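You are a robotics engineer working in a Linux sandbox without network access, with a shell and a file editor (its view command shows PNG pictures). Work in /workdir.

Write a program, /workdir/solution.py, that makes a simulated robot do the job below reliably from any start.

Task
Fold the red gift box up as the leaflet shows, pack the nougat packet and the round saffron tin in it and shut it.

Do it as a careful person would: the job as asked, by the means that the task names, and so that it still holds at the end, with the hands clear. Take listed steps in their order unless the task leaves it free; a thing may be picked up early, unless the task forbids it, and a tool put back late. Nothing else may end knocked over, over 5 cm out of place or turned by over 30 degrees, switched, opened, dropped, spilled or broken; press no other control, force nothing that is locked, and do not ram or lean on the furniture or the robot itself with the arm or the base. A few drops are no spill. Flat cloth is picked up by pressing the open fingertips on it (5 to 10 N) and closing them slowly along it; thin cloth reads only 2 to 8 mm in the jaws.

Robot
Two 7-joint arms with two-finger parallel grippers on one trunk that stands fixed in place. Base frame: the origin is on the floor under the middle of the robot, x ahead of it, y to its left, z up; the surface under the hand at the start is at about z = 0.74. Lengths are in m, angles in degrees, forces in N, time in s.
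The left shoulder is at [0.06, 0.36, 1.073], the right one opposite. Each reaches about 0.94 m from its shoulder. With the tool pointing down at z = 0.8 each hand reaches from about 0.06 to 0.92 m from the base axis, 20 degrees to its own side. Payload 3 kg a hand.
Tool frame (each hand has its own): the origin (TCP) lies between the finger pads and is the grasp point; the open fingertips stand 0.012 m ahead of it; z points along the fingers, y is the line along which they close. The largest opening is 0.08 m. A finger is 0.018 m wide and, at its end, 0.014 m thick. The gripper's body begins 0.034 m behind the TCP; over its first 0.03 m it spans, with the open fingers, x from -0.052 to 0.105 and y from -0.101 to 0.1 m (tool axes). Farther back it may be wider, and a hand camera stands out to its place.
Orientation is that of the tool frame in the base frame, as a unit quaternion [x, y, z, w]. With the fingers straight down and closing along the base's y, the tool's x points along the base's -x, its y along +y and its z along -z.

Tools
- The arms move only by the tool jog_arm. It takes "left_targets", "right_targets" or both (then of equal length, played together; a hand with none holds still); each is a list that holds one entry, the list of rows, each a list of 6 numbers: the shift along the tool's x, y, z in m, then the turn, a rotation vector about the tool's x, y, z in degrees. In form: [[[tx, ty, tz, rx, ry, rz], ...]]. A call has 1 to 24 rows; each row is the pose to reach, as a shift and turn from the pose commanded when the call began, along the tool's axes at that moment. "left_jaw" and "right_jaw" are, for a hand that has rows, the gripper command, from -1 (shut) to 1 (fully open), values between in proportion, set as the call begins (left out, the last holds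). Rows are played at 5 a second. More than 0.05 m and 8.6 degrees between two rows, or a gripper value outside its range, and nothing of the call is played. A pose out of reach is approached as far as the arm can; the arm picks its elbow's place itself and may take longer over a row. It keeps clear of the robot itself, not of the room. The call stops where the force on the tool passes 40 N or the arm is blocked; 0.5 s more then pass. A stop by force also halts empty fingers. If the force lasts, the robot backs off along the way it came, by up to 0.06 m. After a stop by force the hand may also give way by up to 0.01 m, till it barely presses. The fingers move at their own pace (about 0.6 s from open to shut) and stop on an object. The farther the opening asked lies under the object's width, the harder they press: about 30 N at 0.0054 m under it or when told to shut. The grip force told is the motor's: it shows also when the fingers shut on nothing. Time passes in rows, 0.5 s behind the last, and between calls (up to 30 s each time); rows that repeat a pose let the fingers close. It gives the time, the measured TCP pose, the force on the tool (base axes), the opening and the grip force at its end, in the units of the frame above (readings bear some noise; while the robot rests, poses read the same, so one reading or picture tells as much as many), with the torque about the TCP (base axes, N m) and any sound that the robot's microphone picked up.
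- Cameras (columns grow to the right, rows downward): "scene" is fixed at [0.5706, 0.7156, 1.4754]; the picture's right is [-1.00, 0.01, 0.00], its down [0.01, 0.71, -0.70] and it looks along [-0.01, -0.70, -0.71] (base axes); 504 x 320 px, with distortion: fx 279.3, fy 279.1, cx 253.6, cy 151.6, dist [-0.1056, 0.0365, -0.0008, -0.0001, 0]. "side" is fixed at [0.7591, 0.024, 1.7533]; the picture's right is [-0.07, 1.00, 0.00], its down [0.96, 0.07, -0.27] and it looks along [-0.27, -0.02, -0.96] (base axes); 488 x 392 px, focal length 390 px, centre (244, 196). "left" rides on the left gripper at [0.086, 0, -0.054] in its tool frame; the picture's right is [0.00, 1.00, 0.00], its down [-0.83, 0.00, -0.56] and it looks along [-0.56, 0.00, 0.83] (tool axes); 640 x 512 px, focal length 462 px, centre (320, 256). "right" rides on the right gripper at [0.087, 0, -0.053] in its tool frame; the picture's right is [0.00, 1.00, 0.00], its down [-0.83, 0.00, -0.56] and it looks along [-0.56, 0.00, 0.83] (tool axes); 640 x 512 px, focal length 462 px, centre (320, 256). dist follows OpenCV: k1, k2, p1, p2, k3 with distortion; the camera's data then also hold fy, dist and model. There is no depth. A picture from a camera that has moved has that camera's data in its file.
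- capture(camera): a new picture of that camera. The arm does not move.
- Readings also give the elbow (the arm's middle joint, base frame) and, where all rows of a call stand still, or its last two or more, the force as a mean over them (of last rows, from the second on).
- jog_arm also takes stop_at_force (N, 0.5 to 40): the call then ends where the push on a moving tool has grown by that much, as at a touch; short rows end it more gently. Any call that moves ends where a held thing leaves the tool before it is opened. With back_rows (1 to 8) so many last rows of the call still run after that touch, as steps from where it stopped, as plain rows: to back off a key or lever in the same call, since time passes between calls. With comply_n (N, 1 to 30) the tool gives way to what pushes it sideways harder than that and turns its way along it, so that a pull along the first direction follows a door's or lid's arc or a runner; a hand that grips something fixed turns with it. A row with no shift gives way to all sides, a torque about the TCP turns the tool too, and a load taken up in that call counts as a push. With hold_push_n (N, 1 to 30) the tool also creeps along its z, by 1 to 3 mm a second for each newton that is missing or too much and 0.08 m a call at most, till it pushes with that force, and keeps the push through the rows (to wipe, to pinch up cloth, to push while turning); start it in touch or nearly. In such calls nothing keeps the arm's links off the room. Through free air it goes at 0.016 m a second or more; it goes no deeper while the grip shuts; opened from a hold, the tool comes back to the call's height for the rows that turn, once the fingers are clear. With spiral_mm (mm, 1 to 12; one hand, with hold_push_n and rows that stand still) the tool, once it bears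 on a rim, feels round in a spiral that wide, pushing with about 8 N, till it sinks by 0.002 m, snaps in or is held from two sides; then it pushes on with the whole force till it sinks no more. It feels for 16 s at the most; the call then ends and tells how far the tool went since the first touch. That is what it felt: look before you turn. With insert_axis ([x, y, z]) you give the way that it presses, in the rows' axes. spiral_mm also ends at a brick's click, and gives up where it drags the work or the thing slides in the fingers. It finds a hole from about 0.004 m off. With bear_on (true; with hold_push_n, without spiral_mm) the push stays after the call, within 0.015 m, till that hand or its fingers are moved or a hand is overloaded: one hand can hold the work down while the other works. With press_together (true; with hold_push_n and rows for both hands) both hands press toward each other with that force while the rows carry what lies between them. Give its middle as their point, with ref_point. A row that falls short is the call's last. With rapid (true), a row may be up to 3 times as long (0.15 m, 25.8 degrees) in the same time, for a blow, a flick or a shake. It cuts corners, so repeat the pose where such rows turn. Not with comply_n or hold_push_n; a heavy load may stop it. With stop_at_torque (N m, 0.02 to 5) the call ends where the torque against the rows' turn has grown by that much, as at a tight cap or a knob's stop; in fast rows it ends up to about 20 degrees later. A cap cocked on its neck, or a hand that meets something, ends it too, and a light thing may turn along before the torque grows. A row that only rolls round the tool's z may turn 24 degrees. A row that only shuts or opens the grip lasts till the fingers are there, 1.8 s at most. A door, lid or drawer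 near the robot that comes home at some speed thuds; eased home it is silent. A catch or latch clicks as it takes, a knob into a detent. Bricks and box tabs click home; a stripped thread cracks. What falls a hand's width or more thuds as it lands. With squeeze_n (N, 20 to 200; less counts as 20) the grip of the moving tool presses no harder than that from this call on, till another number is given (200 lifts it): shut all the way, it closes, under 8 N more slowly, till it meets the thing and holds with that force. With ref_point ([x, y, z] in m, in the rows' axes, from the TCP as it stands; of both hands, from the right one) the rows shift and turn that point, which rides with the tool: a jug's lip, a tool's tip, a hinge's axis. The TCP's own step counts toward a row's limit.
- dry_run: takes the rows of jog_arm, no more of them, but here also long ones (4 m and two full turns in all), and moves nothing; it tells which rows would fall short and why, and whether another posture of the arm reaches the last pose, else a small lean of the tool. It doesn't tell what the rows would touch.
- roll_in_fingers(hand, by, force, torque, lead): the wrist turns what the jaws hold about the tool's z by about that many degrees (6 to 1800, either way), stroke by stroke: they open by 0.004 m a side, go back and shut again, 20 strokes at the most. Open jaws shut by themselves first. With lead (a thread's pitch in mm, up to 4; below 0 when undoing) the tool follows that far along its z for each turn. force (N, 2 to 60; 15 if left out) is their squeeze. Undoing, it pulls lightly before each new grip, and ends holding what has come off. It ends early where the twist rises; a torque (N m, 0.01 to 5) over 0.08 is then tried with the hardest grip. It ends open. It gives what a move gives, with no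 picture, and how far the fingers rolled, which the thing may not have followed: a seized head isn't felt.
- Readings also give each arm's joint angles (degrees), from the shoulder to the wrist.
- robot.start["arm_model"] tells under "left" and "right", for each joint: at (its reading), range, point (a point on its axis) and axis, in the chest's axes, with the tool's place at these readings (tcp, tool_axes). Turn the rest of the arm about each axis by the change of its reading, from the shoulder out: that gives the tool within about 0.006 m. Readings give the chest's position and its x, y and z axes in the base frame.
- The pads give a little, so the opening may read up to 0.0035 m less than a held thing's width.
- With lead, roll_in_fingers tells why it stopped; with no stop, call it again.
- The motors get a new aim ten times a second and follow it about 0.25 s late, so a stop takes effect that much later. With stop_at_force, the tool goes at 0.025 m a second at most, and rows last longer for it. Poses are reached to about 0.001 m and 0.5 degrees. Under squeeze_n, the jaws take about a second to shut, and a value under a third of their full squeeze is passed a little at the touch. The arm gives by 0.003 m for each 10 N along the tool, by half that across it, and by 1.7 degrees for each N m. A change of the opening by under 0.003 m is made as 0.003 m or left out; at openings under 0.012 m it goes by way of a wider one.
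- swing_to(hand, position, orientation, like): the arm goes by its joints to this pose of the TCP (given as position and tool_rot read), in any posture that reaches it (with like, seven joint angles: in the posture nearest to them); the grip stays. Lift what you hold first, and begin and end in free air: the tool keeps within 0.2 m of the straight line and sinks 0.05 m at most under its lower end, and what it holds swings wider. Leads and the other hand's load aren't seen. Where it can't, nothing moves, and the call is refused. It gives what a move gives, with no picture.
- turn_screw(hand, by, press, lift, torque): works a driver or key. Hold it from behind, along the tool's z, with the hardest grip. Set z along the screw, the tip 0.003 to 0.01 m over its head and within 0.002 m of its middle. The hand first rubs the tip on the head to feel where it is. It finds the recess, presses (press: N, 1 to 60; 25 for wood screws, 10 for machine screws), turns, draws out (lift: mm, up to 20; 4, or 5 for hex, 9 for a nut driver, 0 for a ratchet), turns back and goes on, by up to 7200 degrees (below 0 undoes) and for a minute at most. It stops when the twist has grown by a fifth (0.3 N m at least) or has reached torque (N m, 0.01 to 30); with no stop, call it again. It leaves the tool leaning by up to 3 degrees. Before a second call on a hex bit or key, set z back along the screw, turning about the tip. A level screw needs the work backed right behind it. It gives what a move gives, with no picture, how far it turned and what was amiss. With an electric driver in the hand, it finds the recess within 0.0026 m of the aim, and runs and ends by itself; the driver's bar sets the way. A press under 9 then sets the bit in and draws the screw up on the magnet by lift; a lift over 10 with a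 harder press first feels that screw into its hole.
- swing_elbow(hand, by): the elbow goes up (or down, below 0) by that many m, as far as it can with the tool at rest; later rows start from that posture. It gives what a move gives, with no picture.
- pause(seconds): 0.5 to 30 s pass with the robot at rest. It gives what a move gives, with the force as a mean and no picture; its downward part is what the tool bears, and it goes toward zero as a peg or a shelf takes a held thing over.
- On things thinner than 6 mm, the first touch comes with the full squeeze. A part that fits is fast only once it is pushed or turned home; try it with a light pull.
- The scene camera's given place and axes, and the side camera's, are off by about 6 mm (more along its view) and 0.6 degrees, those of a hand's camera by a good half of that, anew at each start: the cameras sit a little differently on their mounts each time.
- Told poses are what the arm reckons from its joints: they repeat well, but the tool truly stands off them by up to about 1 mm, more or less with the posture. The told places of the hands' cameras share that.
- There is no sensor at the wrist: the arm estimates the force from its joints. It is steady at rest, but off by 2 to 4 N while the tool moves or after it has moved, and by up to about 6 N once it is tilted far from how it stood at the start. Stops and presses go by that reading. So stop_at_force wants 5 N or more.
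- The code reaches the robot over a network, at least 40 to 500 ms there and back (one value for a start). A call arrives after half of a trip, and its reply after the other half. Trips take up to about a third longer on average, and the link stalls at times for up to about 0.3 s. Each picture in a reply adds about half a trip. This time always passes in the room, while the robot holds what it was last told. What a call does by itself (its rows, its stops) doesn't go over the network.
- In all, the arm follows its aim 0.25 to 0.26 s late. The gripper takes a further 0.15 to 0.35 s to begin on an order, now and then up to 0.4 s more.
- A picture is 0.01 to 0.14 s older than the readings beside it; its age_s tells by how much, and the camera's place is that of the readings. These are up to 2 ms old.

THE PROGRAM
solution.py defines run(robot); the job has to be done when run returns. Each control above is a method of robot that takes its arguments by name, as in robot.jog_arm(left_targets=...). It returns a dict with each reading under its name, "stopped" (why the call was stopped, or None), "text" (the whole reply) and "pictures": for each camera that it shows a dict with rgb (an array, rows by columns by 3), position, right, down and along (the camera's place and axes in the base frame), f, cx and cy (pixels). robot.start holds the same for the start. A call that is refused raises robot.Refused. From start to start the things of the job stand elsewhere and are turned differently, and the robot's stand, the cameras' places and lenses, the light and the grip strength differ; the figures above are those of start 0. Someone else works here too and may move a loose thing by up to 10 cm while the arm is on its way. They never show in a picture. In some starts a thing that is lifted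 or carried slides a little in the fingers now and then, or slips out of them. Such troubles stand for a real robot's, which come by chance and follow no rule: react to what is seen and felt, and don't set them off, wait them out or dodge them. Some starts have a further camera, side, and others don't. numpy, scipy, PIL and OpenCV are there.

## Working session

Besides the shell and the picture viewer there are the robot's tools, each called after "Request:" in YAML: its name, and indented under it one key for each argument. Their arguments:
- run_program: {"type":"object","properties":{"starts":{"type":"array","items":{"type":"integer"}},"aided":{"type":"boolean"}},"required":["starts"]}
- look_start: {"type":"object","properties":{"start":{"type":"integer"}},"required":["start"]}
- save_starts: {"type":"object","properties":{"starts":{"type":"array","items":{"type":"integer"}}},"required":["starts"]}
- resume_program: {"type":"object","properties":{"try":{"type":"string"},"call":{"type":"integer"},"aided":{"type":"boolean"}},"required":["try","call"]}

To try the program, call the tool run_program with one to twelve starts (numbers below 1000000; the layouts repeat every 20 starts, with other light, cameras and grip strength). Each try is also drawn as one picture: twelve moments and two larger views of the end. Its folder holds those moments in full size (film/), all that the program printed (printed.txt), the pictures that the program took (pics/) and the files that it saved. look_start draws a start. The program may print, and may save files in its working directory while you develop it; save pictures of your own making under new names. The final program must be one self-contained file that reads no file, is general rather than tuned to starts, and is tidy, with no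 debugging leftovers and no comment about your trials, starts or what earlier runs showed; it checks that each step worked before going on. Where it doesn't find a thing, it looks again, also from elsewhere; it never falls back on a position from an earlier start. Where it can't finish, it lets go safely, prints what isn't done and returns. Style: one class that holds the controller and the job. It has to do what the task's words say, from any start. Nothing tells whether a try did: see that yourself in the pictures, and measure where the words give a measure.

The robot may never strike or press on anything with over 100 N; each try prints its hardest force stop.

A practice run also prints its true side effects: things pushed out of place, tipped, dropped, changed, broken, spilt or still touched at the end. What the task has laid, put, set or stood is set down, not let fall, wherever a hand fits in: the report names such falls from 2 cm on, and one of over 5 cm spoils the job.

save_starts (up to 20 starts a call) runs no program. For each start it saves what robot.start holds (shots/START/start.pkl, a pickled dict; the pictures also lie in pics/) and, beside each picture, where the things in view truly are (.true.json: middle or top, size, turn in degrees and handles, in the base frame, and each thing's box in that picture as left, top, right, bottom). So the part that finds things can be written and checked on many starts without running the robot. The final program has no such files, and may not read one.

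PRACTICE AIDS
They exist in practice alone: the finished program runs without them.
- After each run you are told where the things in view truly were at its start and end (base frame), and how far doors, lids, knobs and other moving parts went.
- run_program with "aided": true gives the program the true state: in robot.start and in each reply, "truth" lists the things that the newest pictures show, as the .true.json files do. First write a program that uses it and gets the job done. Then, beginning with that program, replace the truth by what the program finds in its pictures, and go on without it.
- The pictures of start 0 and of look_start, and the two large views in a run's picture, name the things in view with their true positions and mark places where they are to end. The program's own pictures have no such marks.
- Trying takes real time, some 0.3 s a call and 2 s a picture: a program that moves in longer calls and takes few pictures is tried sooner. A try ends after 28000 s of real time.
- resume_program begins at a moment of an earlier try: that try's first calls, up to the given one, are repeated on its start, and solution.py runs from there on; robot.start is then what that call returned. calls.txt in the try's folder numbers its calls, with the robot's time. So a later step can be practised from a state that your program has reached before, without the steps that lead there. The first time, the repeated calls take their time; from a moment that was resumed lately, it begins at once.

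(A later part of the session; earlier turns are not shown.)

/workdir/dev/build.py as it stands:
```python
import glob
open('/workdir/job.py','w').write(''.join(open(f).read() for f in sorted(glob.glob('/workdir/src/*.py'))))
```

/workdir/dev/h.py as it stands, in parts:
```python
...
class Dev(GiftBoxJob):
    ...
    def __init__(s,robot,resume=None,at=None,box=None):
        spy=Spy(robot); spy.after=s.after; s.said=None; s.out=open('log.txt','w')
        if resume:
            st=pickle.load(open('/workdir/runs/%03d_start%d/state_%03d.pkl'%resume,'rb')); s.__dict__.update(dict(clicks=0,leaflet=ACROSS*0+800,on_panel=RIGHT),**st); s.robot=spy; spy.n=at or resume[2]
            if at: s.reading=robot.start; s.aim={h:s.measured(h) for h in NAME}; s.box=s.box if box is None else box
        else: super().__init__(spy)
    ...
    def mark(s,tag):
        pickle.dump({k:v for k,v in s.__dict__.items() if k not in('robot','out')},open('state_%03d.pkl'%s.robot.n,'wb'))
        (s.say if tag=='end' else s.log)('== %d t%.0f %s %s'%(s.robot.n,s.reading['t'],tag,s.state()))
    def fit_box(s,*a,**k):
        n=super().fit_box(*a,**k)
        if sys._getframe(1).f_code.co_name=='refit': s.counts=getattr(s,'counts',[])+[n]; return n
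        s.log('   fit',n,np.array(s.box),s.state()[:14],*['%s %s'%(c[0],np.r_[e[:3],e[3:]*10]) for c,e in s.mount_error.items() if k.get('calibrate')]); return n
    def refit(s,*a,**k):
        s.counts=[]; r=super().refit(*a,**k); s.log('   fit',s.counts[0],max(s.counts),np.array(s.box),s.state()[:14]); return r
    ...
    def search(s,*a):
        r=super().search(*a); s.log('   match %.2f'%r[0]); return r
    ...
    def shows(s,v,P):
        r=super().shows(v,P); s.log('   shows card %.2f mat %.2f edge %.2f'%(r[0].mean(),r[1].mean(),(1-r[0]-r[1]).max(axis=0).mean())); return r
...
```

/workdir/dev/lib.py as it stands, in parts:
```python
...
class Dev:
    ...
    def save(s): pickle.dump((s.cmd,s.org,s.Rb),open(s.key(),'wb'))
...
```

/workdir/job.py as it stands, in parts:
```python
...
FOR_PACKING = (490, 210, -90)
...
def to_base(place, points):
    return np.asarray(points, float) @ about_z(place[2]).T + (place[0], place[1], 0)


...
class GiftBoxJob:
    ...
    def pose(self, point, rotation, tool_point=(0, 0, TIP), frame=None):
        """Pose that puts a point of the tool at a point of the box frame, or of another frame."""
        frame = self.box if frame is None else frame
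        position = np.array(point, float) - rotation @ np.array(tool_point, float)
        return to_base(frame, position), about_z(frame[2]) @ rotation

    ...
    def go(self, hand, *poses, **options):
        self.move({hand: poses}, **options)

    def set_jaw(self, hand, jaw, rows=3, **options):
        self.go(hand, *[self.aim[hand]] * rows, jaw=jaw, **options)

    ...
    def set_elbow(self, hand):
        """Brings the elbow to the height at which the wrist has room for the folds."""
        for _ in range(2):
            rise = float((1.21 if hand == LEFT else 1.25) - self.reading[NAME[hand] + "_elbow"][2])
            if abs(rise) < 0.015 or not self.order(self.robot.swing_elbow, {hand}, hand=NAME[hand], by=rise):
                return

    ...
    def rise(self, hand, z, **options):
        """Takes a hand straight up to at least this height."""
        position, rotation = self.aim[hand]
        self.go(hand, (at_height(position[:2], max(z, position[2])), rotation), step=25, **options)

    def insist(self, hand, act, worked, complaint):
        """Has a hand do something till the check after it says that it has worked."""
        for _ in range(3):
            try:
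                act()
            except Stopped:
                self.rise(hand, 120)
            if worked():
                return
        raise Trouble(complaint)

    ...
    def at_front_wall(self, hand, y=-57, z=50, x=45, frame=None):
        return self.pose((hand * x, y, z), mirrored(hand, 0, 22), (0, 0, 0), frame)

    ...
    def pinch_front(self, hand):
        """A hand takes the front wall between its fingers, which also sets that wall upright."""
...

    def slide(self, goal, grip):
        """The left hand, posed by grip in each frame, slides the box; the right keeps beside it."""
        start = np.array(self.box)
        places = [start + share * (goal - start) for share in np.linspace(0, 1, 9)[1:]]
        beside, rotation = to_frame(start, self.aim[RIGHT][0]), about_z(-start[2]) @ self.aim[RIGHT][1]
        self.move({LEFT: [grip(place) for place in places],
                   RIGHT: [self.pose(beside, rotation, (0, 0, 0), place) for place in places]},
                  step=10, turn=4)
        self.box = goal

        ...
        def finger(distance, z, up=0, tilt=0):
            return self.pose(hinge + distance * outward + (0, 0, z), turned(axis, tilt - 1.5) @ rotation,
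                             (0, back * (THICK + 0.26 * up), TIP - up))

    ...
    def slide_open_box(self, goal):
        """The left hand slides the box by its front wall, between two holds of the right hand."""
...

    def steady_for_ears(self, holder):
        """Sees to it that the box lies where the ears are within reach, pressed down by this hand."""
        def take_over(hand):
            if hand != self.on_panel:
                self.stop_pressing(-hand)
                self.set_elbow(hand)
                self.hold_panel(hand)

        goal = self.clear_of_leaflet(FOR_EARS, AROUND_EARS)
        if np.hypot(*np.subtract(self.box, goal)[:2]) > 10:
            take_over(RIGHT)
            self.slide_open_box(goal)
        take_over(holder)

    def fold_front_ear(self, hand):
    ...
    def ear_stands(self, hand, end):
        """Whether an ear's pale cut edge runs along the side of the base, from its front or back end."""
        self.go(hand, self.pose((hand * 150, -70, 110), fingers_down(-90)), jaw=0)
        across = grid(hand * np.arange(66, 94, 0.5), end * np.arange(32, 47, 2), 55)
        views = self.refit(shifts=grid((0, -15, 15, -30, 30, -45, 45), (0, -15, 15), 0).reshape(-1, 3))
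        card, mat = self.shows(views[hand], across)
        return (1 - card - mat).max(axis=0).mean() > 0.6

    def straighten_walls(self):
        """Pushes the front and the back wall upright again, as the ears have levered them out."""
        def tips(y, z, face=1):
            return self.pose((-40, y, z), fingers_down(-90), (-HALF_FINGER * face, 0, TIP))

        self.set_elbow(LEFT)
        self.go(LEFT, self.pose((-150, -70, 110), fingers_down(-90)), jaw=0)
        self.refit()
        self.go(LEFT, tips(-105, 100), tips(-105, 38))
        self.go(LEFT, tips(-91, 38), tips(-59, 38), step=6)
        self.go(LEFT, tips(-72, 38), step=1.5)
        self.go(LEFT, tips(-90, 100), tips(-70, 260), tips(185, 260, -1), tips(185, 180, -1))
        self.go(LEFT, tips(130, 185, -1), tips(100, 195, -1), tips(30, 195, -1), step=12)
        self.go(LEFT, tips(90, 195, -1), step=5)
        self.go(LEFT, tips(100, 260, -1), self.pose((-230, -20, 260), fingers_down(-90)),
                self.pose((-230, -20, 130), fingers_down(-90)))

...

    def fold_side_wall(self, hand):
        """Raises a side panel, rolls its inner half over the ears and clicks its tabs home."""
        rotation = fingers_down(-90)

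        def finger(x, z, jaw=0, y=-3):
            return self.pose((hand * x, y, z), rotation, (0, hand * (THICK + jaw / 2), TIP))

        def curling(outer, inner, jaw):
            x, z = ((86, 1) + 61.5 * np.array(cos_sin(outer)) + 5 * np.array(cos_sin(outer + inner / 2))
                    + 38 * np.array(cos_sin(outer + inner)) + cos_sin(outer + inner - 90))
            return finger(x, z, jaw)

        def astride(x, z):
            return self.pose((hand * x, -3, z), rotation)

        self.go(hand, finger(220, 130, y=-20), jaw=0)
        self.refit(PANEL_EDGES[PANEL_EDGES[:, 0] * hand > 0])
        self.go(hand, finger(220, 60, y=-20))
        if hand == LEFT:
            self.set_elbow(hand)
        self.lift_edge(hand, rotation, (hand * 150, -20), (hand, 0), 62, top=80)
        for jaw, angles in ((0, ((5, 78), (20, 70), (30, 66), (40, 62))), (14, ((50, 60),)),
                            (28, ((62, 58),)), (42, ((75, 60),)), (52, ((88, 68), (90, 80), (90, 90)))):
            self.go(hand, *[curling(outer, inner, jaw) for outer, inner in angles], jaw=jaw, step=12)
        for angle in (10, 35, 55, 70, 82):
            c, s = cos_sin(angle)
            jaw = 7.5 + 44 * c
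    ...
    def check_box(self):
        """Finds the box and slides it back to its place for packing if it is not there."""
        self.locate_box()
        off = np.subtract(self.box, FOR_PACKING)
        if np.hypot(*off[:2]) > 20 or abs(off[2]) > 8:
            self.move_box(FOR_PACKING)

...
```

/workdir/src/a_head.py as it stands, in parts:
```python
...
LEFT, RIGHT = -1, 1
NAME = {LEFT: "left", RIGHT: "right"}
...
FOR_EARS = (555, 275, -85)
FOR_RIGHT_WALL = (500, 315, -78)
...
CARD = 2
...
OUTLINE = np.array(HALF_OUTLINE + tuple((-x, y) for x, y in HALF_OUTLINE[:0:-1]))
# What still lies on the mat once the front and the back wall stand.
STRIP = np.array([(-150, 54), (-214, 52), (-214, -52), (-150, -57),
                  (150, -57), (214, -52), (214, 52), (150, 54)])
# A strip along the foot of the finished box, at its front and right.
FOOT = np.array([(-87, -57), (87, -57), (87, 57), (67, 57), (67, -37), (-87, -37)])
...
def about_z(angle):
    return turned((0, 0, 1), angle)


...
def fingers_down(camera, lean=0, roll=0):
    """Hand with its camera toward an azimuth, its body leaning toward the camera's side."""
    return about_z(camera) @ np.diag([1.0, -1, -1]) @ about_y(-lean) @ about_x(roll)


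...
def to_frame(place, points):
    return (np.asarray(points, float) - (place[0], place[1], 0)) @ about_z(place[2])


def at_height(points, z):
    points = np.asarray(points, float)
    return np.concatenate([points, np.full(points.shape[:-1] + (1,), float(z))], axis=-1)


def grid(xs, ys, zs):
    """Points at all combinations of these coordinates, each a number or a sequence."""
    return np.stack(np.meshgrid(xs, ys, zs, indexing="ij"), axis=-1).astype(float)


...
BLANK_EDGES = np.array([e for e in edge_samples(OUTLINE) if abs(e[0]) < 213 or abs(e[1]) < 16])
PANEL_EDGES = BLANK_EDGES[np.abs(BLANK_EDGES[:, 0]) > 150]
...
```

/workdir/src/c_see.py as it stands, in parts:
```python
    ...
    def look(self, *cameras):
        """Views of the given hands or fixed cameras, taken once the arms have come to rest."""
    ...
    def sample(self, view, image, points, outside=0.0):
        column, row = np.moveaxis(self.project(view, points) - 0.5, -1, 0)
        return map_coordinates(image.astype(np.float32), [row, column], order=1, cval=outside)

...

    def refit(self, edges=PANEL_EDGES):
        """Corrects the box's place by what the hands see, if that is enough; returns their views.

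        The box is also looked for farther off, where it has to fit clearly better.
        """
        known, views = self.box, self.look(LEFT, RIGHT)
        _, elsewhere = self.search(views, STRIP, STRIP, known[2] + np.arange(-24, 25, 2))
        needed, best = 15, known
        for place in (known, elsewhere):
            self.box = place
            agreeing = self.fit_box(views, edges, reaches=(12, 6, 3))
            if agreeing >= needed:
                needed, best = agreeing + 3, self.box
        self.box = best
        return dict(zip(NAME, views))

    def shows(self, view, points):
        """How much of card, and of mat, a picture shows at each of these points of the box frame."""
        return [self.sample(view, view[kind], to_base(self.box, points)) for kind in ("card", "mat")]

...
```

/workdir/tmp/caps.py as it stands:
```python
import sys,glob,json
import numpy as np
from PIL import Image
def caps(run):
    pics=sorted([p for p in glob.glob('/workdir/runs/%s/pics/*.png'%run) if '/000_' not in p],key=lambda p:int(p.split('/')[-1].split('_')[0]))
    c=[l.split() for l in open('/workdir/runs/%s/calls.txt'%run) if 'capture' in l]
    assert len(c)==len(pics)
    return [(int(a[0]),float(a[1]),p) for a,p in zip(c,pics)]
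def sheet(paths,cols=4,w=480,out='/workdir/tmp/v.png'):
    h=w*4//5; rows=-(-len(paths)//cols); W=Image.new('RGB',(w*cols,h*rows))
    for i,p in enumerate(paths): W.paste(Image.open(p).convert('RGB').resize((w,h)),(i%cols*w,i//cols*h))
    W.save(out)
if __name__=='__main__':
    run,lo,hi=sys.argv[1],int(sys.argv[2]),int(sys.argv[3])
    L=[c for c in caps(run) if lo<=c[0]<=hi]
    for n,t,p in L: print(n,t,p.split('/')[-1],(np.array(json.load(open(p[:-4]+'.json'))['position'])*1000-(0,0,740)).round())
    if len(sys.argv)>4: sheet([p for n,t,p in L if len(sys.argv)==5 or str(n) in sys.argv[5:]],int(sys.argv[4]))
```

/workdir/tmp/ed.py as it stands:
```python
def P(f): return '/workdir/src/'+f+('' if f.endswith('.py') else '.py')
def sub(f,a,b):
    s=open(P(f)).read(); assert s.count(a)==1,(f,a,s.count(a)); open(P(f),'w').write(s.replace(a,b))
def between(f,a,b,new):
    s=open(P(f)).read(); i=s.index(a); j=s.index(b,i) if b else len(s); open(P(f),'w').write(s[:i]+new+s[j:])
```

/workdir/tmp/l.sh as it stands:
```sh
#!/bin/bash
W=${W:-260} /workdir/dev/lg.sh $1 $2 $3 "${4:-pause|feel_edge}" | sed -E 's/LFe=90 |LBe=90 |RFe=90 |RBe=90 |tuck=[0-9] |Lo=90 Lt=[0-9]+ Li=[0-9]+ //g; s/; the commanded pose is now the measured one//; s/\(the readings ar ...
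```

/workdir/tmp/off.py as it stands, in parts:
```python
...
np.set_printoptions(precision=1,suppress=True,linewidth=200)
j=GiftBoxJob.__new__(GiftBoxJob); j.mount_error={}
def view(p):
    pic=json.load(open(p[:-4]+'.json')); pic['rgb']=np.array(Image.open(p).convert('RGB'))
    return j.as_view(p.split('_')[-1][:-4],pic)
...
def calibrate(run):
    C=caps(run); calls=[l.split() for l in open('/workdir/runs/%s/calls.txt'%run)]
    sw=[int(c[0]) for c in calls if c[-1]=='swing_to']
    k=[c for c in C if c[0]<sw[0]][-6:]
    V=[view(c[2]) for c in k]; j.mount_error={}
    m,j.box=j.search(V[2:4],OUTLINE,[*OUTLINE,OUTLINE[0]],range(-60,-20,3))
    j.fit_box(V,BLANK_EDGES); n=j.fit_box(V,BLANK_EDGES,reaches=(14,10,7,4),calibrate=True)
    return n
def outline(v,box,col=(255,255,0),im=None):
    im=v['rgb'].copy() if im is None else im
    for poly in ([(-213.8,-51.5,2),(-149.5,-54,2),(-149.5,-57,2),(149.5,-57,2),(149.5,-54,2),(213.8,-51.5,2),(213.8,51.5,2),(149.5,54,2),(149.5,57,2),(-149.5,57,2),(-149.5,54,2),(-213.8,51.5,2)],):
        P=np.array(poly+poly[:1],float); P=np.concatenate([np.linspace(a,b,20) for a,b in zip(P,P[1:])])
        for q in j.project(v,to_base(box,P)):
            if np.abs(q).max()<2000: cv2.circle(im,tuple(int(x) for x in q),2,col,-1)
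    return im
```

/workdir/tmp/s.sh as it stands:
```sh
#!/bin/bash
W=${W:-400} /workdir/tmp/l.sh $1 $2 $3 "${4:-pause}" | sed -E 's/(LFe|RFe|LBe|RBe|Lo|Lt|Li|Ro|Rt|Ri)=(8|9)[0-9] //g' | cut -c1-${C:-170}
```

```bash
cd /workdir; cat > tmp/e1.py <<'EOF'
from ed import *
sub('f_walls','''        if np.hypot(*np.subtract(self.box, goal)[:2]) > 10:
            take_over(RIGHT)
            self.slide_open_box(goal)
        take_over(holder)
''','''        for _ in range(3):
            if np.hypot(*np.subtract(self.box, goal)[:2]) > 10:
                take_over(RIGHT)
                self.slide_open_box(goal)
                self.sight_side(LEFT)
        take_over(holder)
''')
sub('f_walls','''    def steady_for_ears(self, holder):
''','''    def sight_side(self, hand):
        """Corrects the open box's place from above a hand's side panel; returns that hand's view."""
        self.go(hand, self.pose((hand * 150, -70, 110), fingers_down(-90)), jaw=0)
        return self.refit()[hand]

    def steady_for_ears(self, holder):
''')
between('f_walls','''        self.go(hand, self.pose((hand * 150, -70, 110), fingers_down(-90)), jaw=0)
        across =''','''        return (1 - card - mat)''','''        across = grid(hand * np.arange(66, 94, 0.5), end * np.arange(32, 47, 2), 55)
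        card, mat = self.shows(self.sight_side(hand), across)
''')
sub('f_walls','''        self.go(LEFT, self.pose((-150, -70, 110), fingers_down(-90)), jaw=0)
        self.refit()
''','''        self.sight_side(LEFT)
''')
EOF
cd tmp; python e1.py; cd ..; python dev/build.py; sed -i 's/j.mount_error={}$/j.mount_error={}; j.cast={}/' tmp/off.py; sed -i 's/s.__dict__.update(dict(clicks=0,/s.__dict__.update(dict(cast={},clicks=0,/' dev/h.py
cat > tmp/t1.py <<'EOF'
from off import *
import os,time
runs=sys.argv[1:]
for run in runs:
    C=caps(run); j.cast={}; n=calibrate(run); o='%s cal %d:'%(run[4:],n)
    calls=[l.split() for l in open('/workdir/runs/%s/calls.txt'%run)]
    pairs=[(a,b) for a,b in zip(C,C[1:]) if b[0]==a[0]+1 and 'left' in a[2] and 'right' in b[2]]
    sw=[int(c[0]) for c in calls if c[-1]=='swing_to']
    pairs=[p for p in pairs if p[0][0]>sw[0]][3:]
    known=FOR_EARS; first=True
    for a,b in pairs:
        V=[view(a[2]),view(b[2])]; E=PANEL_EDGES
        if len([s for s in sw if sw[1]<s<a[0]]): known=FOR_RIGHT_WALL; E=E[E[:,0]>0]
        elif a is pairs[-2][0]: E=E[E[:,0]<0]
        j.box=known; n0=j.fit_box(V,E,reaches=(12,6,3)); b0=j.box
        m,j.box=j.search(V,STRIP,STRIP,known[2]+np.arange(-24,25,2)); n1=j.fit_box(V,E,reaches=(12,6,3)); b1=j.box
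        d=np.hypot(*np.subtract(b1,b0)[:2])
        o+=' %d/%d%s'%(n0,n1,'(%.0f)'%d if d>1.5 else '')
        known=b1 if n1>=max(15,n0+3) else b0 if n0>=15 else known
    print(o,flush=True)
EOF
cd tmp; (python t1.py $(cd ../runs; ls -d 128_*) > o1.txt &  python t1.py $(cd ../runs; ls -d 122_*) > o2.txt; wait); cat o1.txt o2.txt
```

```text
start400 cal 728: 48/48 56/57 52/54 44/48 43/48 39/39 49/49 68/19(2) 34/0(92) 34/0(129)
start401 cal 650: 51/51 46/46 52/51 50/48 44/44 43/43 34/34 60/15(5) 34/0(104) 34/0(133)
start402 cal 725: 56/56 48/49 49/49 46/46 39/38 45/46 49/49 68/18(4) 34/0(103) 34/0(496)
start403 cal 779: 45/45 41/42 44/44 49/48 47/47 54/56 46/47 68/20(8) 34/0(105) 34/0(518)
start404 cal 723: 56/55 56/56 57/57 41/40 39/39 47/47 49/49 68/68 34/0(85) 34/0(134)
start405 cal 766: 40/38 8/29(37) 39/34(5) 41/40 32/31 34/34 40/41 68/20(5) 34/0(76) 34/0(125)
start406 cal 705: 45/45 41/39 45/45 43/43 37/37 37/37 50/49 68/18(4) 34/0(92) 34/0(128)
start407 cal 655: 38/35(3) 14/34 26/26 34/34 23/23 31/34(4)
start408 cal 704: 57/57 50/50 47/47 45/45 42/47 50/50 48/49 68/18(3) 34/0(99) 34/0(128)
start409 cal 769: 48/48 41/41 47/47 50/50 54/54 52/52 43/43 68/20(4) 34/0(105) 34/0(129)
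start410 cal 682: 50/50 59/59 51/51 40/40 34/34 36/36 56/57 68/19(3) 34/34 34/0(129)
start411 cal 767: 41/40 32/32 33/34 47/46 46/46 51/46 34/34 68/16(7) 34/0(109) 34/0(536)
start320 cal 736: 49/49 49/50 50/49 47/47 39/39 45/45 56/56 68/21(4) 34/0(108) 34/0(132)
start321 cal 643: 55/50 45/46 53/53 39/39 36/36 37/37 34/34 63/63 34/0(111) 34/0(126)
start322 cal 736: 55/56 39/39 53/51 44/44 49/46 49/49 50/50 68/19(4) 34/0(98) 34/0(130)
start323 cal 758: 30/30 28/35(4) 38/34(2) 45/45 46/47 46/47 41/41 68/21(6) 34/0(103) 34/0(128)
start324 cal 733: 45/45 45/45 47/47 43/46 43/40 44/43 52/51 68/21(3) 34/0(82) 34/0(134)
start325 cal 787: 42/42 34/34 40/40 46/47 48/46 51/51 43/42 68/18(8) 34/0(72) 34/0(127)
start326 cal 706: 48/48 52/50 48/48 44/44 43/43 43/43 54/54 68/18(4) 34/0(86) 34/0(131)
start327 cal 641: 37/37 31/31 37/37 52/52 55/55 55/55 40/39 68/12(4) 34/0(110) 34/0(132)
start328 cal 705: 52/52 43/43 45/45 40/40 43/43 48/48 43/44 68/17(4) 34/0(97) 34/0(126)
start329 cal 755: 41/41 41/40 41/42 51/50 51/55 52/53 44/44 68/68 34/0(86) 34/0(126)
start330 cal 652: 47/47 47/47 50/49 37/36 39/39 44/48 51/51 68/20(4) 34/0(111) 34/0(127)
start331 cal 774: 57/57 48/48 56/56 40/39 40/40 37/39 51/51 68/19(5) 34/0(107) 34/0(128)
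```

```bash
cd /workdir; cat > tmp/e1.py <<'EOF'
from ed import *
sub('a_head','''# What still lies on the mat once the front and the back wall stand.
STRIP = np.array([(-150, 54), (-214, 52), (-214, -52), (-150, -57),
                  (150, -57), (214, -52), (214, 52), (150, 54)])
''','')
between('c_see','    def refit(','    def shows(','''    def scan(self, views, edges):
        """The place around the box's where most of these edges have card inside and mat outside."""
        steps = np.arange(-110, 111, 5)
        origins = grid(self.box[0] + steps, self.box[1] + steps, CARD).reshape(-1, 1, 3)
        found = []
        for yaw in self.box[2] + np.arange(-24, 25, 2):
            inner, outer = (origins + at_height(edges[:, :2] + gap * edges[:, 2:], 0) @ about_z(-yaw)
                            for gap in (-6, 6))
            score = sum(self.sample(view, view["card"], inner) * self.sample(view, view["mat"], outer)
                        for view in views).sum(axis=1)
            found.append((score.max(), (*origins[score.argmax(), 0, :2], yaw)))
        return max(found)[1]

    def refit(self, edges=PANEL_EDGES):
        """Corrects the box's place by what the hands see, if that is enough; returns their views.

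        The box is also looked for farther off, where it has to fit clearly better.
        """
        views = self.look(LEFT, RIGHT)
        needed, best = 15, self.box
        for place in (self.box, self.scan(views, edges[::1 + len(edges) // 50])):
            self.box = place
            agreeing = self.fit_box(views, edges, reaches=(12, 6, 3))
            if agreeing >= needed:
                needed, best = agreeing + 5, self.box
        self.box = best
        return dict(zip(NAME, views))

''')
EOF
cd tmp; python e1.py; cd ..; python dev/build.py
cat > tmp/t1.py <<'EOF'
from off import *
import os,time
runs=sys.argv[1:]; rng=np.random.default_rng(0)
for run in runs:
    C=caps(run); j.cast={}; n=calibrate(run); o='%s:'%(run[9:]); T=[]
    calls=[l.split() for l in open('/workdir/runs/%s/calls.txt'%run)]
    pairs=[(a,b) for a,b in zip(C,C[1:]) if b[0]==a[0]+1 and 'left' in a[2] and 'right' in b[2]]
    sw=[int(c[0]) for c in calls if c[-1]=='swing_to']
    pairs=[p for p in pairs if p[0][0]>sw[0]][1:]
    known=j.box
    for i,(a,b) in enumerate(pairs):
        V=[view(a[2]),view(b[2])]; E=PANEL_EDGES
        if i<2: E=BLANK_EDGES[(BLANK_EDGES[:, 1] > -55) & (BLANK_EDGES[:, 1] < (290,224)[i])]
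        if i==2: known=FOR_EARS
        if len([s for s in sw if sw[1]<s<a[0]]): known=FOR_RIGHT_WALL; E=E[E[:,0]>0]
        elif a is pairs[-2][0]: E=E[E[:,0]<0]
        j.box=known; n0=j.fit_box(V,E,reaches=(12,6,3)); b0=j.box
        j.box=known+rng.uniform(-1,1,3)*(60,60,10); t=time.time(); j.box=j.scan(V,E[::1+len(E)//50]); T.append(time.time()-t); n1=j.fit_box(V,E,reaches=(12,6,3)); b1=j.box
        d=np.hypot(*np.subtract(b1,b0)[:2])
        o+=' %d/%d%s'%(n0,n1,'(%.0f)'%d if d>1.5 else '')
        known=b1 if n1>=max(15,n0+5) else b0 if n0>=15 else known
    print(o,'t%.1f'%max(T),flush=True)
EOF
cd tmp; (python t1.py $(cd ../runs; ls -d 128_*) > o1.txt &  python t1.py $(cd ../runs; ls -d 122_*) > o2.txt; wait); cat o1.txt o2.txt
```

```text
400: 73/75 32/32 48/50 56/57 52/52 44/48 45/43 40/38 49/49 68/68 34/34 34/34 t0.9
401: 80/80 41/38(3) 51/51 46/46 52/51 50/51 44/44 43/43 34/34 60/60 34/34 34/34 t1.1
402: 85/85 40/41 56/56 48/48 49/49 46/44 39/39 45/46 49/49 68/68 34/34 34/34 t1.1
403: 78/78 39/39 45/45 41/42 44/44 49/49 47/47 54/52 46/46 68/68 34/34 34/34 t1.0
404: 85/86 37/38 56/56 56/57 57/57 41/41 39/39 47/47 49/49 68/68 34/34 34/34 t1.1
405: 72/72 35/35 40/39 8/30(37) 40/39 42/41 32/32 34/34 40/41 68/68 34/34 34/34 t1.1
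406: 76/76 35/35 45/45 41/39 45/45 43/43 37/37 37/37 50/47 68/68 34/34 34/34 t1.9
407: 77/78 34/33 38/36 14/35 26/26 34/34 23/24 31/34(4) t1.1
408: 80/80 40/38 57/57 50/50 47/47 45/44 42/42 50/50 49/48 68/68 34/34 34/34 t1.1
409: 79/79 40/38 48/48 41/41 47/47 50/49 54/55 52/52 43/43 68/68 34/34 34/34 t1.1
410: 87/87 47/47 50/50 59/59 51/51 40/41 34/34 36/36 56/56 68/68 34/34 34/34 t1.1
411: 70/70 28/28 41/41 32/32 33/33 47/47 46/46 51/51 34/34 68/68 34/34 34/34 t1.1
320: 81/81 40/40 49/48 49/50 50/49 47/47 39/39 45/45 56/52 68/68 34/34 34/34 t1.3
321: 78/78 38/39 55/55 45/46 53/55 39/40 36/36 37/37 34/34 63/63 34/34 34/34 t1.3
322: 77/77 33/33 55/57 39/39 53/50 44/44 49/47 49/49 50/50 68/68 34/34 34/34 t1.2
323: 72/72 30/32 30/36(7) 29/28 38/42 45/45 47/47 46/46 41/41 68/68 34/34 34/34 t1.1
324: 77/75 30/31 45/46 45/44 47/47 43/47 42/43 44/44 52/53 68/68 34/34 34/34 t1.5
325: 74/74 32/33 42/42 34/34 40/40 46/46 48/48 51/50 43/45 68/68 34/34 34/34 t1.4
326: 84/85 40/42 48/48 52/53 48/48 44/43 43/45 43/43 54/50 68/68 34/34 34/34 t1.3
327: 71/72 35/35 37/36 31/31 37/37 52/51 55/56 55/55 40/39 68/68 34/34 34/34 t1.1
328: 78/78 34/34 52/53 43/43 45/45 40/40 43/43 48/48 43/43 68/68 34/34 34/34 t1.0
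329: 78/79 38/33(2) 41/40 41/40 41/41 51/50 51/55 51/51 44/44 68/68 34/34 34/34 t1.2
330: 75/75 34/34 47/47 47/47 50/49 37/37 39/39 44/44 52/51 68/68 34/34 34/34 t1.0
331: 84/84 36/36 57/57 48/48 56/56 40/39 40/40 37/39 51/51 68/68 34/34 34/34 t1.1
```

```bash
cd /workdir/tmp; cat > t1.py <<'EOF'
from off import *
run='128_start405'
C=caps(run); calibrate(run)
calls=[l.split() for l in open('/workdir/runs/%s/calls.txt'%run)]
pairs=[(a,b) for a,b in zip(C,C[1:]) if b[0]==a[0]+1 and 'left' in a[2] and 'right' in b[2]]
sw=[int(c[0]) for c in calls if c[-1]=='swing_to']
pairs=[p for p in pairs if p[0][0]>sw[0]][3:6]
ims=[]; j.box=FOR_EARS
for a,b in pairs:
    V=[view(a[2]),view(b[2])]; k=j.box; j.box=j.scan(V,PANEL_EDGES); n=j.fit_box(V,PANEL_EDGES,reaches=(12,6,3)); print(a[0],a[1],n,np.array(j.box),to_frame(k,(*j.box[:2],0)))
    ims.append(np.vstack([outline(v,k) for v in V]))
print(''.join(' '.join(c)+'; ' for c in calls[pairs[0][0][0]-4:pairs[2][0][0]]))
Image.fromarray(np.hstack(ims)).resize((1440,768)).save('/workdir/tmp/v.png')
EOF
python t1.py
```

```text
186 328.3 39 [553.2 274.8 -84.5] [ 0.  -1.8  0. ]
194 347.6 30 [561.7 272.5 -85.9] [3.1 8.2 0. ]
203 373.6 40 [561.1 273.3 -86.1] [-0.9 -0.5  0. ]
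183 323.6 s swing_elbow; 184 326.7 s jog_arm; 185 328.1 s pause; 186 328.3 s capture; 187 328.6 s capture; 188 330.3 s jog_arm; 189 335.9 s jog_arm; 190 340.6 s pause; 191 344.9 s jog_arm; 192 346.0 s jog_arm; 193 347.4 s pause; 194 347.6 s capture; 195 348.0 s capture; 196 350.1 s swing_elbow; 197 354.6 s jog_arm; 198 359.9 s jog_arm; 199 365.6 s pause; 200 370.2 s jog_arm; 201 372.0 s jog_arm; 202 373.4 s pause; 203 373.6 s capture; 
```

View /workdir/tmp/v.png

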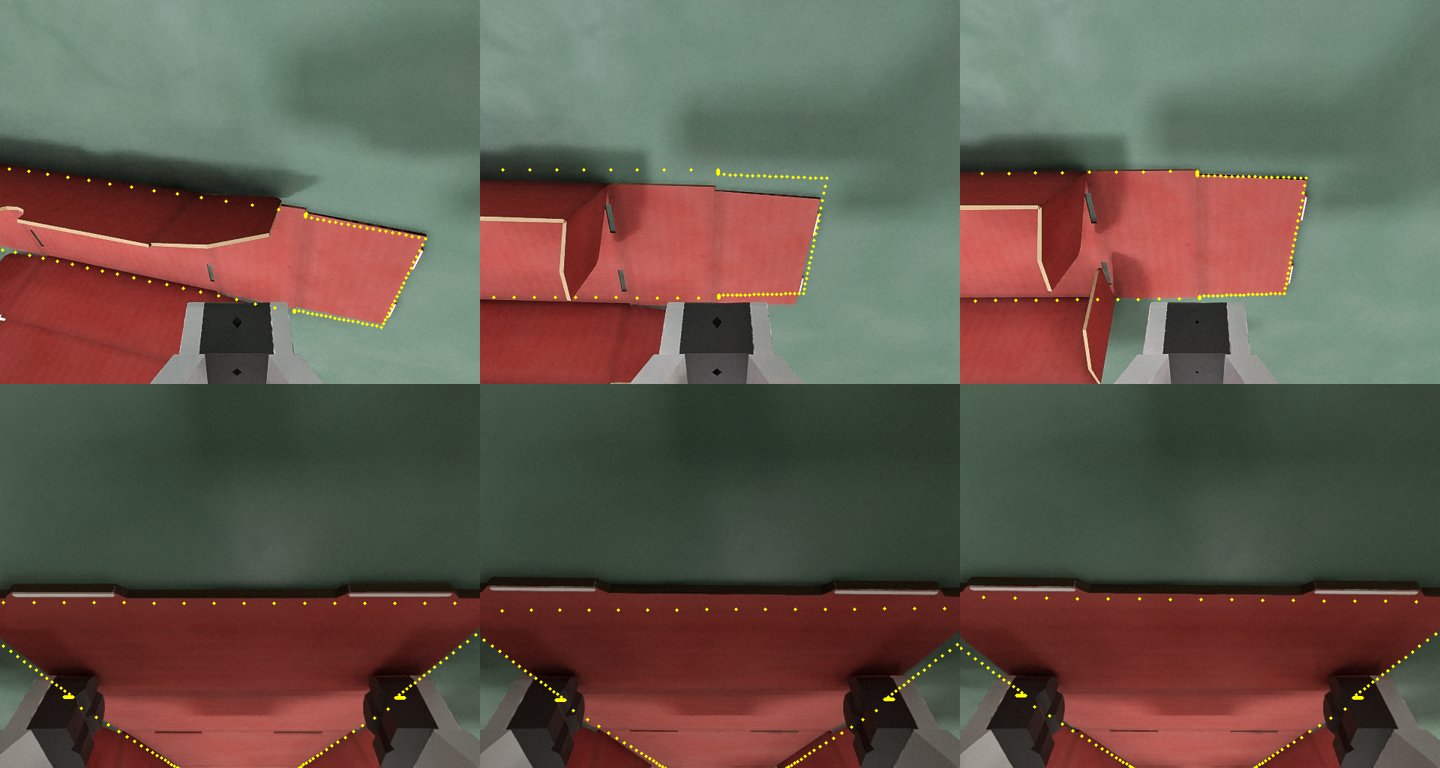

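```bash
cd /workdir; cat > tmp/e1.py <<'EOF'
from ed import *
sub('g_sides','''        self.go(hand, finger(220, 130, y=-20), jaw=0)
        self.refit(PANEL_EDGES[PANEL_EDGES[:, 0] * hand > 0])
        self.go(hand, finger(220, 60, y=-20))
''','''        self.go(hand, finger(220, 60, y=-20))
''')
sub('g_sides','''    def fold_side_wall(self, hand):
''','''    def sight_panel(self, hand):
        """Corrects the box's place from above a hand's side panel, and the other hand's hold to suit."""
        for _ in range(2):
            self.go(hand, self.pose((hand * 206, -20, 130), fingers_down(-90)), jaw=0)
            self.refit(PANEL_EDGES[PANEL_EDGES[:, 0] * hand > 0])
            if np.linalg.norm(self.aim[-hand][0] - self.at_front_wall(-hand)[0]) < 10:
                return
            self.set_jaw(-hand, 28, rows=4)
            self.rise(-hand, 130)
            self.pinch_front(-hand)

    def fold_side_wall(self, hand):
''')
sub('g_sides','''        self.go(hand, finger(220, 60, y=-20))
''','''        self.sight_panel(hand)
        self.go(hand, finger(220, 60, y=-20))
''')
EOF
cd tmp; python e1.py; cd ..; python dev/build.py; sed -n '/def sight_panel/,/for jaw, angles/p' job.py;  sed -n '/def fold_right_wall/,/Packing/p' job.py; grep -n "^==" runs/123_start331/log.txt | cut -c1-60;  C=150 tmp/s.sh 123_331 294 312
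```

```text
    def sight_panel(self, hand):
        """Corrects the box's place from above a hand's side panel, and the other hand's hold to suit."""
        for _ in range(2):
            self.go(hand, self.pose((hand * 206, -20, 130), fingers_down(-90)), jaw=0)
            self.refit(PANEL_EDGES[PANEL_EDGES[:, 0] * hand > 0])
            if np.linalg.norm(self.aim[-hand][0] - self.at_front_wall(-hand)[0]) < 10:
                return
            self.set_jaw(-hand, 28, rows=4)
            self.rise(-hand, 130)
            self.pinch_front(-hand)

    def fold_side_wall(self, hand):
        """Raises a side panel, rolls its inner half over the ears and clicks its tabs home."""
        rotation = fingers_down(-90)

        def finger(x, z, jaw=0, y=-3):
            return self.pose((hand * x, y, z), rotation, (0, hand * (THICK + jaw / 2), TIP))

        def curling(outer, inner, jaw):
            x, z = ((86, 1) + 61.5 * np.array(cos_sin(outer)) + 5 * np.array(cos_sin(outer + inner / 2))
                    + 38 * np.array(cos_sin(outer + inner)) + cos_sin(outer + inner - 90))
            return finger(x, z, jaw)

        def astride(x, z):
            return self.pose((hand * x, -3, z), rotation)

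        self.sight_panel(hand)
        self.go(hand, finger(220, 60, y=-20))
        if hand == LEFT:
            self.set_elbow(hand)
        self.lift_edge(hand, rotation, (hand * 150, -20), (hand, 0), 62, top=80)
        for jaw, angles in ((0, ((5, 78), (20, 70), (30, 66), (40, 62))), (14, ((50, 60),)),
    def fold_right_wall(self):
        self.pinch_front(LEFT)
        self.release_front(RIGHT)
        self.slide_by_front(FOR_RIGHT_WALL)
        self.set_elbow(LEFT)
        self.lock_side_wall(RIGHT)
        self.slide_by_front(FOR_PACKING)
        self.release_front(LEFT)

    # ---- Packing ----
167:== 124 t202 begin_box [-0 +1 -1] F=87 LFe=-9 RFe=-9 
224:== 161 t271 raise_back_wall [-0 +1 +0] F=87 B=69 tuck=3 
237:== 168 t298 crease_back_wall [-0 +1 +0] F=87 B=89 tuck=3
354:== 243 t479 fold_ears [-1 +0 +0] F=88 B=90 tuck=3 LFe=98
436:== 293 t557 fold_left_wall [-1 -1 +0] F=90 B=89 tuck=3 L
519:== 343 t648 fold_right_wall [-1 +1 +0] F=90 B=89 tuck=3 
637:== 422 t792 pack nougat packet [+1 -1 -0] F=90 B=89 tuck
681:== 451 t844 pack saffron tin [+1 -1 -0] F=90 B=89 tuck=3
754:== 496 t934 fold_wings [+1 -1 -1] F=90 B=90 LFe=90 RFe=9
823:== 537 t1019 shut_box [+1 -1 +0] F=89 B=91 lid=91 tuck=8
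828:== 541 t1026 end [+1 -1 +0] F=89 B=91 lid=91 tuck=88 LFe
#294 pinch_front:693 l p[-44 -65 50] F[2 1 0] w40
#295 pinch_front:695 l p[-45 -57 50] F[1 1 1] w16
#296 pinch_front:696 l p[-45 -57 50] F[1 1 1] w7
#297 pinch_front:697 l p[-45 -58 50] F[1 1 1] w2
#298 pinch_front:698 l p[-45 -58 50] F[1 0 6] w2
#299 release_front:703 r p[169 -71 130] F[0 -2 -1] w28 [-1 -0 +0] Li=90
#300 slide:711 l p[-81 -120 50] F[1 0 -1] w2 r p[134 -104 130] F[-1 0 1] w28 [-44 -58 +7] Li=90
#301 slide_by_front:718 l p[-45 -57 50] F[2 -1 4] w2 [-0 -1 +0] Li=90
#302 swing set_elbow:299 l p[-45 -57 50] F[1 0 6] w2
#303 fold_side_wall:965 r p[234 -20 142] F[-1 -1 1] w0
#305 refit:451 left
#306 refit:451 right fit 34 34 [498.5 314.9 -77.3] [+0 +0 -1] F=9
#307 fold_side_wall:967 r p[233 -20 73] F[-1 0 0] w0 [+0 +0 -1] Li=90
#308 feel_edge:724 r p[237 -20 17] F[1 0 0] w0
#309 feel_mat:316 r p[238 -20 13] F[2 -2 4] w0
#310 feel_edge:726 r p[233 -20 14] F[0 -1 1] w0
#311 feel_edge:729 r p[231 -21 14] F[0 -1 1] w0
#312 feel_edge:729 r p[231 -20 14] F[0 -1 1] w0
```

```bash
cd /workdir; cat > tmp/e1.py <<'EOF'
from ed import *
sub('g_sides','hand * 206, -20, 130','hand * 234, -20, 130')
sub('g_sides','''        self.slide_by_front(FOR_RIGHT_WALL)
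        self.set_elbow(LEFT)
''','''        for _ in range(3):
            self.slide_by_front(FOR_RIGHT_WALL)
            self.set_elbow(LEFT)
            self.sight_panel(RIGHT)
            if self.distance_to(FOR_RIGHT_WALL) < 10:
                break
''')
sub('f_walls','np.hypot(*np.subtract(self.box, goal)[:2]) > 10','self.distance_to(goal) > 10')
sub('h_pack','''        off = np.subtract(self.box, FOR_PACKING)
        if np.hypot(*off[:2]) > 20 or abs(off[2]) > 8:
''','''        if self.distance_to(FOR_PACKING) > 20 or abs(self.box[2] - FOR_PACKING[2]) > 8:
''')
sub('e_hold','''    def slide(self, goal, grip):
''','''    def distance_to(self, place):
        return np.hypot(*np.subtract(self.box, place)[:2])

    def slide(self, goal, grip):
''')
EOF
cd tmp; python e1.py; cd ..; python dev/build.py; awk '{ if (length($0)>110) print FILENAME": "FNR }' job.py
cat > solution.py <<'EOF'
import sys; sys.path.insert(0,"/workdir")
from dev.h import *
class T(Dev):
    a=b=0
    def slide_by_front(s,goal):
        # test: the box ends 30 mm along the wall from where the program believes it is
        if not s.a:
            s.a=1; s.set_jaw(LEFT,20,rows=4); s.go(LEFT,s.at_front_wall(LEFT,x=18),step=5); s.set_jaw(LEFT,0,rows=6,squeeze_n=30)
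            s.box=(*to_base(s.box,(27,0,0))[:2],s.box[2])
        return super().slide_by_front(goal)
def run(robot):
    s=T(robot,resume=(123,331,293)); s.steps('fold_right_wall'); s.mark('end')
EOF
```

```text
(no output)
```

Request:
resume_program:
  try: "123_start331"
  call: 293
  aided: true

```text
start 331: the program ran to its end; ended at 684 s after 73 calls; force stops 0; side effects: none; picture: runs/129_start331/film.png
truly, at the start (base frame, m): red gift box middle [0.454, 0.089, 0.741], turned -99.0 degrees; nougat packet middle [0.375, -0.197, 0.759], turned 15.0 degrees; red gift box inside top [0.458, 0.089, 0.742], turned -99.0 degrees; round saffron tin middle [0.407, -0.289, 0.758], turned 27.0 degrees; red gift box left back ear middle [0.555, 0.183, 0.741], turned to 0.0 degrees (shut 90.0, open 0.0); red gift box left outer wall middle [0.472, 0.205, 0.741], turned to -0.0 degrees (shut 90.0, open 0.0); red gift box left wall top middle [0.477, 0.238, 0.741], turned to 0.0 degrees (shut 90.0, open 0.0); red gift box left lid wing middle [0.642, 0.162, 0.741], turned to 0.0 degrees (shut 90.0, open 0.0); red gift box left inner wall middle [0.482, 0.27, 0.741], turned to 0.0 degrees (shut 90.0, open 0.0); red gift box back wall middle [0.54, 0.076, 0.741], turned to -0.0 degrees (shut 90.0, open 0.0); red gift box lid middle [0.625, 0.063, 0.741], turned to 0.0 degrees (shut 90.0, open 0.0); red gift box left front ear middle [0.387, 0.209, 0.741], turned to -0.0 degrees (shut 90.0, open 0.0); red gift box front wall middle [0.369, 0.103, 0.741], turned to 0.0 degrees (shut 90.0, open 0.0); red gift box tuck flap middle [0.707, 0.05, 0.741], turned to -0.0 degrees (shut 90.0, open 0.0); red gift box right back ear middle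 [0.522, -0.031, 0.741], turned to 0.0 degrees (shut 90.0, open 0.0); red gift box right lid wing middle [0.611, -0.037, 0.741], turned to 0.0 degrees (shut 90.0, open 0.0)
truly, at the end (base frame, m): red gift box middle [0.49, 0.211, 0.741], turned -90.0 degrees; nougat packet middle [0.375, -0.197, 0.759], turned 15.0 degrees; red gift box inside top [0.494, 0.211, 0.742], turned -90.0 degrees; round saffron tin middle [0.407, -0.289, 0.758], turned 27.0 degrees; red gift box right lid wing middle [0.547, 0.111, 0.859], turned to 0.1 degrees (shut 90.0, open 0.0); red gift box left wall top middle [0.489, 0.295, 0.803], turned to 89.2 degrees (shut 90.0, open 0.0); red gift box right wall top middle [0.49, 0.127, 0.803], turned to 88.7 degrees (shut 90.0, open 0.0); red gift box left front ear middle [0.458, 0.295, 0.77], turned to 89.6 degrees (shut 90.0, open 0.0); red gift box left outer wall middle [0.489, 0.297, 0.772], turned to 89.6 degrees (shut 90.0, open 0.0); red gift box left inner wall middle [0.489, 0.292, 0.773], turned to 90.2 degrees (shut 90.0, open 0.0); red gift box right front ear middle [0.459, 0.127, 0.77], turned to 89.5 degrees (shut 90.0, open 0.0); red gift box right outer wall middle [0.49, 0.125, 0.772], turned to 89.6 degrees (shut 90.0, open 0.0); red gift box right inner wall middle [0.49, 0.13, 0.773], turned to 90.7 degrees (shut 90.0, open 0.0); red gift box left back ear middle [0.521, 0.295, 0.771], turned to 89.5 degrees (shut 90.0, open 0.0); red gift box right back ear middle [0.522, 0.128, 0.771], turned to 89.5 degrees (shut 90.0, open 0.0); red gift box front wall middle [0.434, 0.211, 0.772], turned to 90.0 degrees (shut 90.0, open 0.0)
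truly, parts that move: red gift box left back ear turns from 90 (shut) to 0 (open) degrees: 0 at the start, -22.4 to 155.6 on the way, 89.5 at the end; red gift box left outer wall turns from 90 (shut) to 0 (open) degrees: -0 at the start, -0.6 to 90.5 on the way, 89.6 at the end; red gift box left wall top turns from 90 (shut) to 0 (open) degrees: 0 at the start, -0.4 to 89.4 on the way, 89.2 at the end; red gift box left lid wing turns from 90 (shut) to 0 (open) degrees: 0 at the start, 0 to 0 on the way, 0 at the end; red gift box left inner wall turns from 90 (shut) to 0 (open) degrees: 0 at the start, 0 to 141.1 on the way, 90.2 at the end; red gift box back wall turns from 90 (shut) to 0 (open) degrees: -0 at the start, -0 to 150 on the way, 89.3 at the end; red gift box lid turns from 90 (shut) to 0 (open) degrees: 0 at the start, 0 to 7.6 on the way, 0.6 at the end; red gift box left front ear turns from 90 (shut) to 0 (open) degrees: -0 at the start, -22.5 to 167.3 on the way, 89.6 at the end
== 366 t684 end [-1 +0 +0] F=90 B=89 tuck=3 LFe=90 RFe=90 LBe=90 RBe=90 Lo=90 Lt=89 Li=90 Ro=90 Rt=89 Ri=91
```

```bash
cd /workdir; C=150 tmp/s.sh 129_331 298 335
```

```text
#298 pinch_front:722 l p[-45 -58 50] F[1 0 6] w2
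#299 release_front:727 r p[169 -71 130] F[-1 -1 -1] w28 [-1 -0 +0] Li=90
#300 fold_right_wall:1040 l p[-46 -57 50] F[1 1 1] w20 [-1 -1 +0] Li=90
#301 fold_right_wall:1040 l p[-18 -57 50] F[-1 0 0] w20
#302 fold_right_wall:1040 l p[-18 -57 50] F[0 -1 0] w2 [-1 -0 +0] Li=90
#303 slide:738 l p[-108 -119 50] F[0 0 0] w2 r p[80 -107 130] F[0 0 0] w28 [-98 -62 +7] Li=90
#304 slide_by_front:745 l p[-45 -57 50] F[-1 0 6] w2 [-28 -1 +0] Li=90
#305 swing set_elbow:302 l p[-45 -57 50] F[-1 2 8] w2
#306 sight_panel:984 r p[234 -20 142] F[-2 -2 2] w0
#308 refit:475 left
#309 refit:475 right [-28 -0 +0] fit 34 34 [492.4 341.1 -77.5] [-1 +2 -1] F=9
#310 sight_panel:988 l p[-18 -55 50] F[0 1 1] w28 [-1 +1 -1] Li=90
#311 rise:325 l p[-19 -56 129] F[0 0 1] w28 [-1 +1 -1] Li=90
#312 pinch_front:717 l p[-45 -64 50] F[1 1 1] w40
#313 pinch_front:719 l p[-45 -58 50] F[1 1 1] w16
#314 pinch_front:720 l p[-45 -58 50] F[1 1 1] w8
#315 pinch_front:721 l p[-45 -58 50] F[1 1 1] w2 [-1 -1 +0] Li=90
#316 pinch_front:722 l p[-45 -58 50] F[0 0 7] w2
#317 sight_panel:984 r p[234 -20 142] F[-1 -1 1] w0 (idle l F[1 0 7])
#319 refit:475 left
#320 refit:475 right fit 34 34 [490.2 341. -77. ] [-1 +1 +0] F=9
#321 slide:738 l p[-18 -53 50] F[0 1 1] w2 r p[261 -19 142] F[-1 0 1] w0 [+26 +3 -1] Li=90
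#322 slide_by_front:745 l p[-45 -57 50] F[-1 0 7] w2 [-1 -1 +0] Li=90
#323 sight_panel:984 r p[234 -19 142] F[-1 0 1] w0
#325 refit:475 left
#326 refit:475 right fit 34 34 [498.1 315. -77.3] [-1 +1 -1] F=9
#327 sight_panel:984 r p[234 -20 142] F[0 -1 0] w0 (idle l F[-1 0 7]) [-1 +1 -1] Li=90
#329 refit:475 left
#330 refit:475 right fit 34 34 [498.1 315. -77.4] [-1 +1 -1] F=9
#331 fold_side_wall:1008 r p[234 -20 72] F[-1 0 2] w0
#332 feel_edge:751 r p[238 -20 17] F[-1 -1 3] w0
#333 feel_mat:319 r p[238 -19 13] F[1 -1 7] w0
#334 feel_edge:753 r p[233 -20 13] F[0 -1 1] w0
#335 feel_edge:756 r p[231 -20 13] F[0 -1 1] w0 (idle l F[-1 1 7])
```

```bash
cd /workdir; cp job.py solution.py; cp job.py tmp/job_130.py; cp -r src src_130
```

```text
(no output)
```

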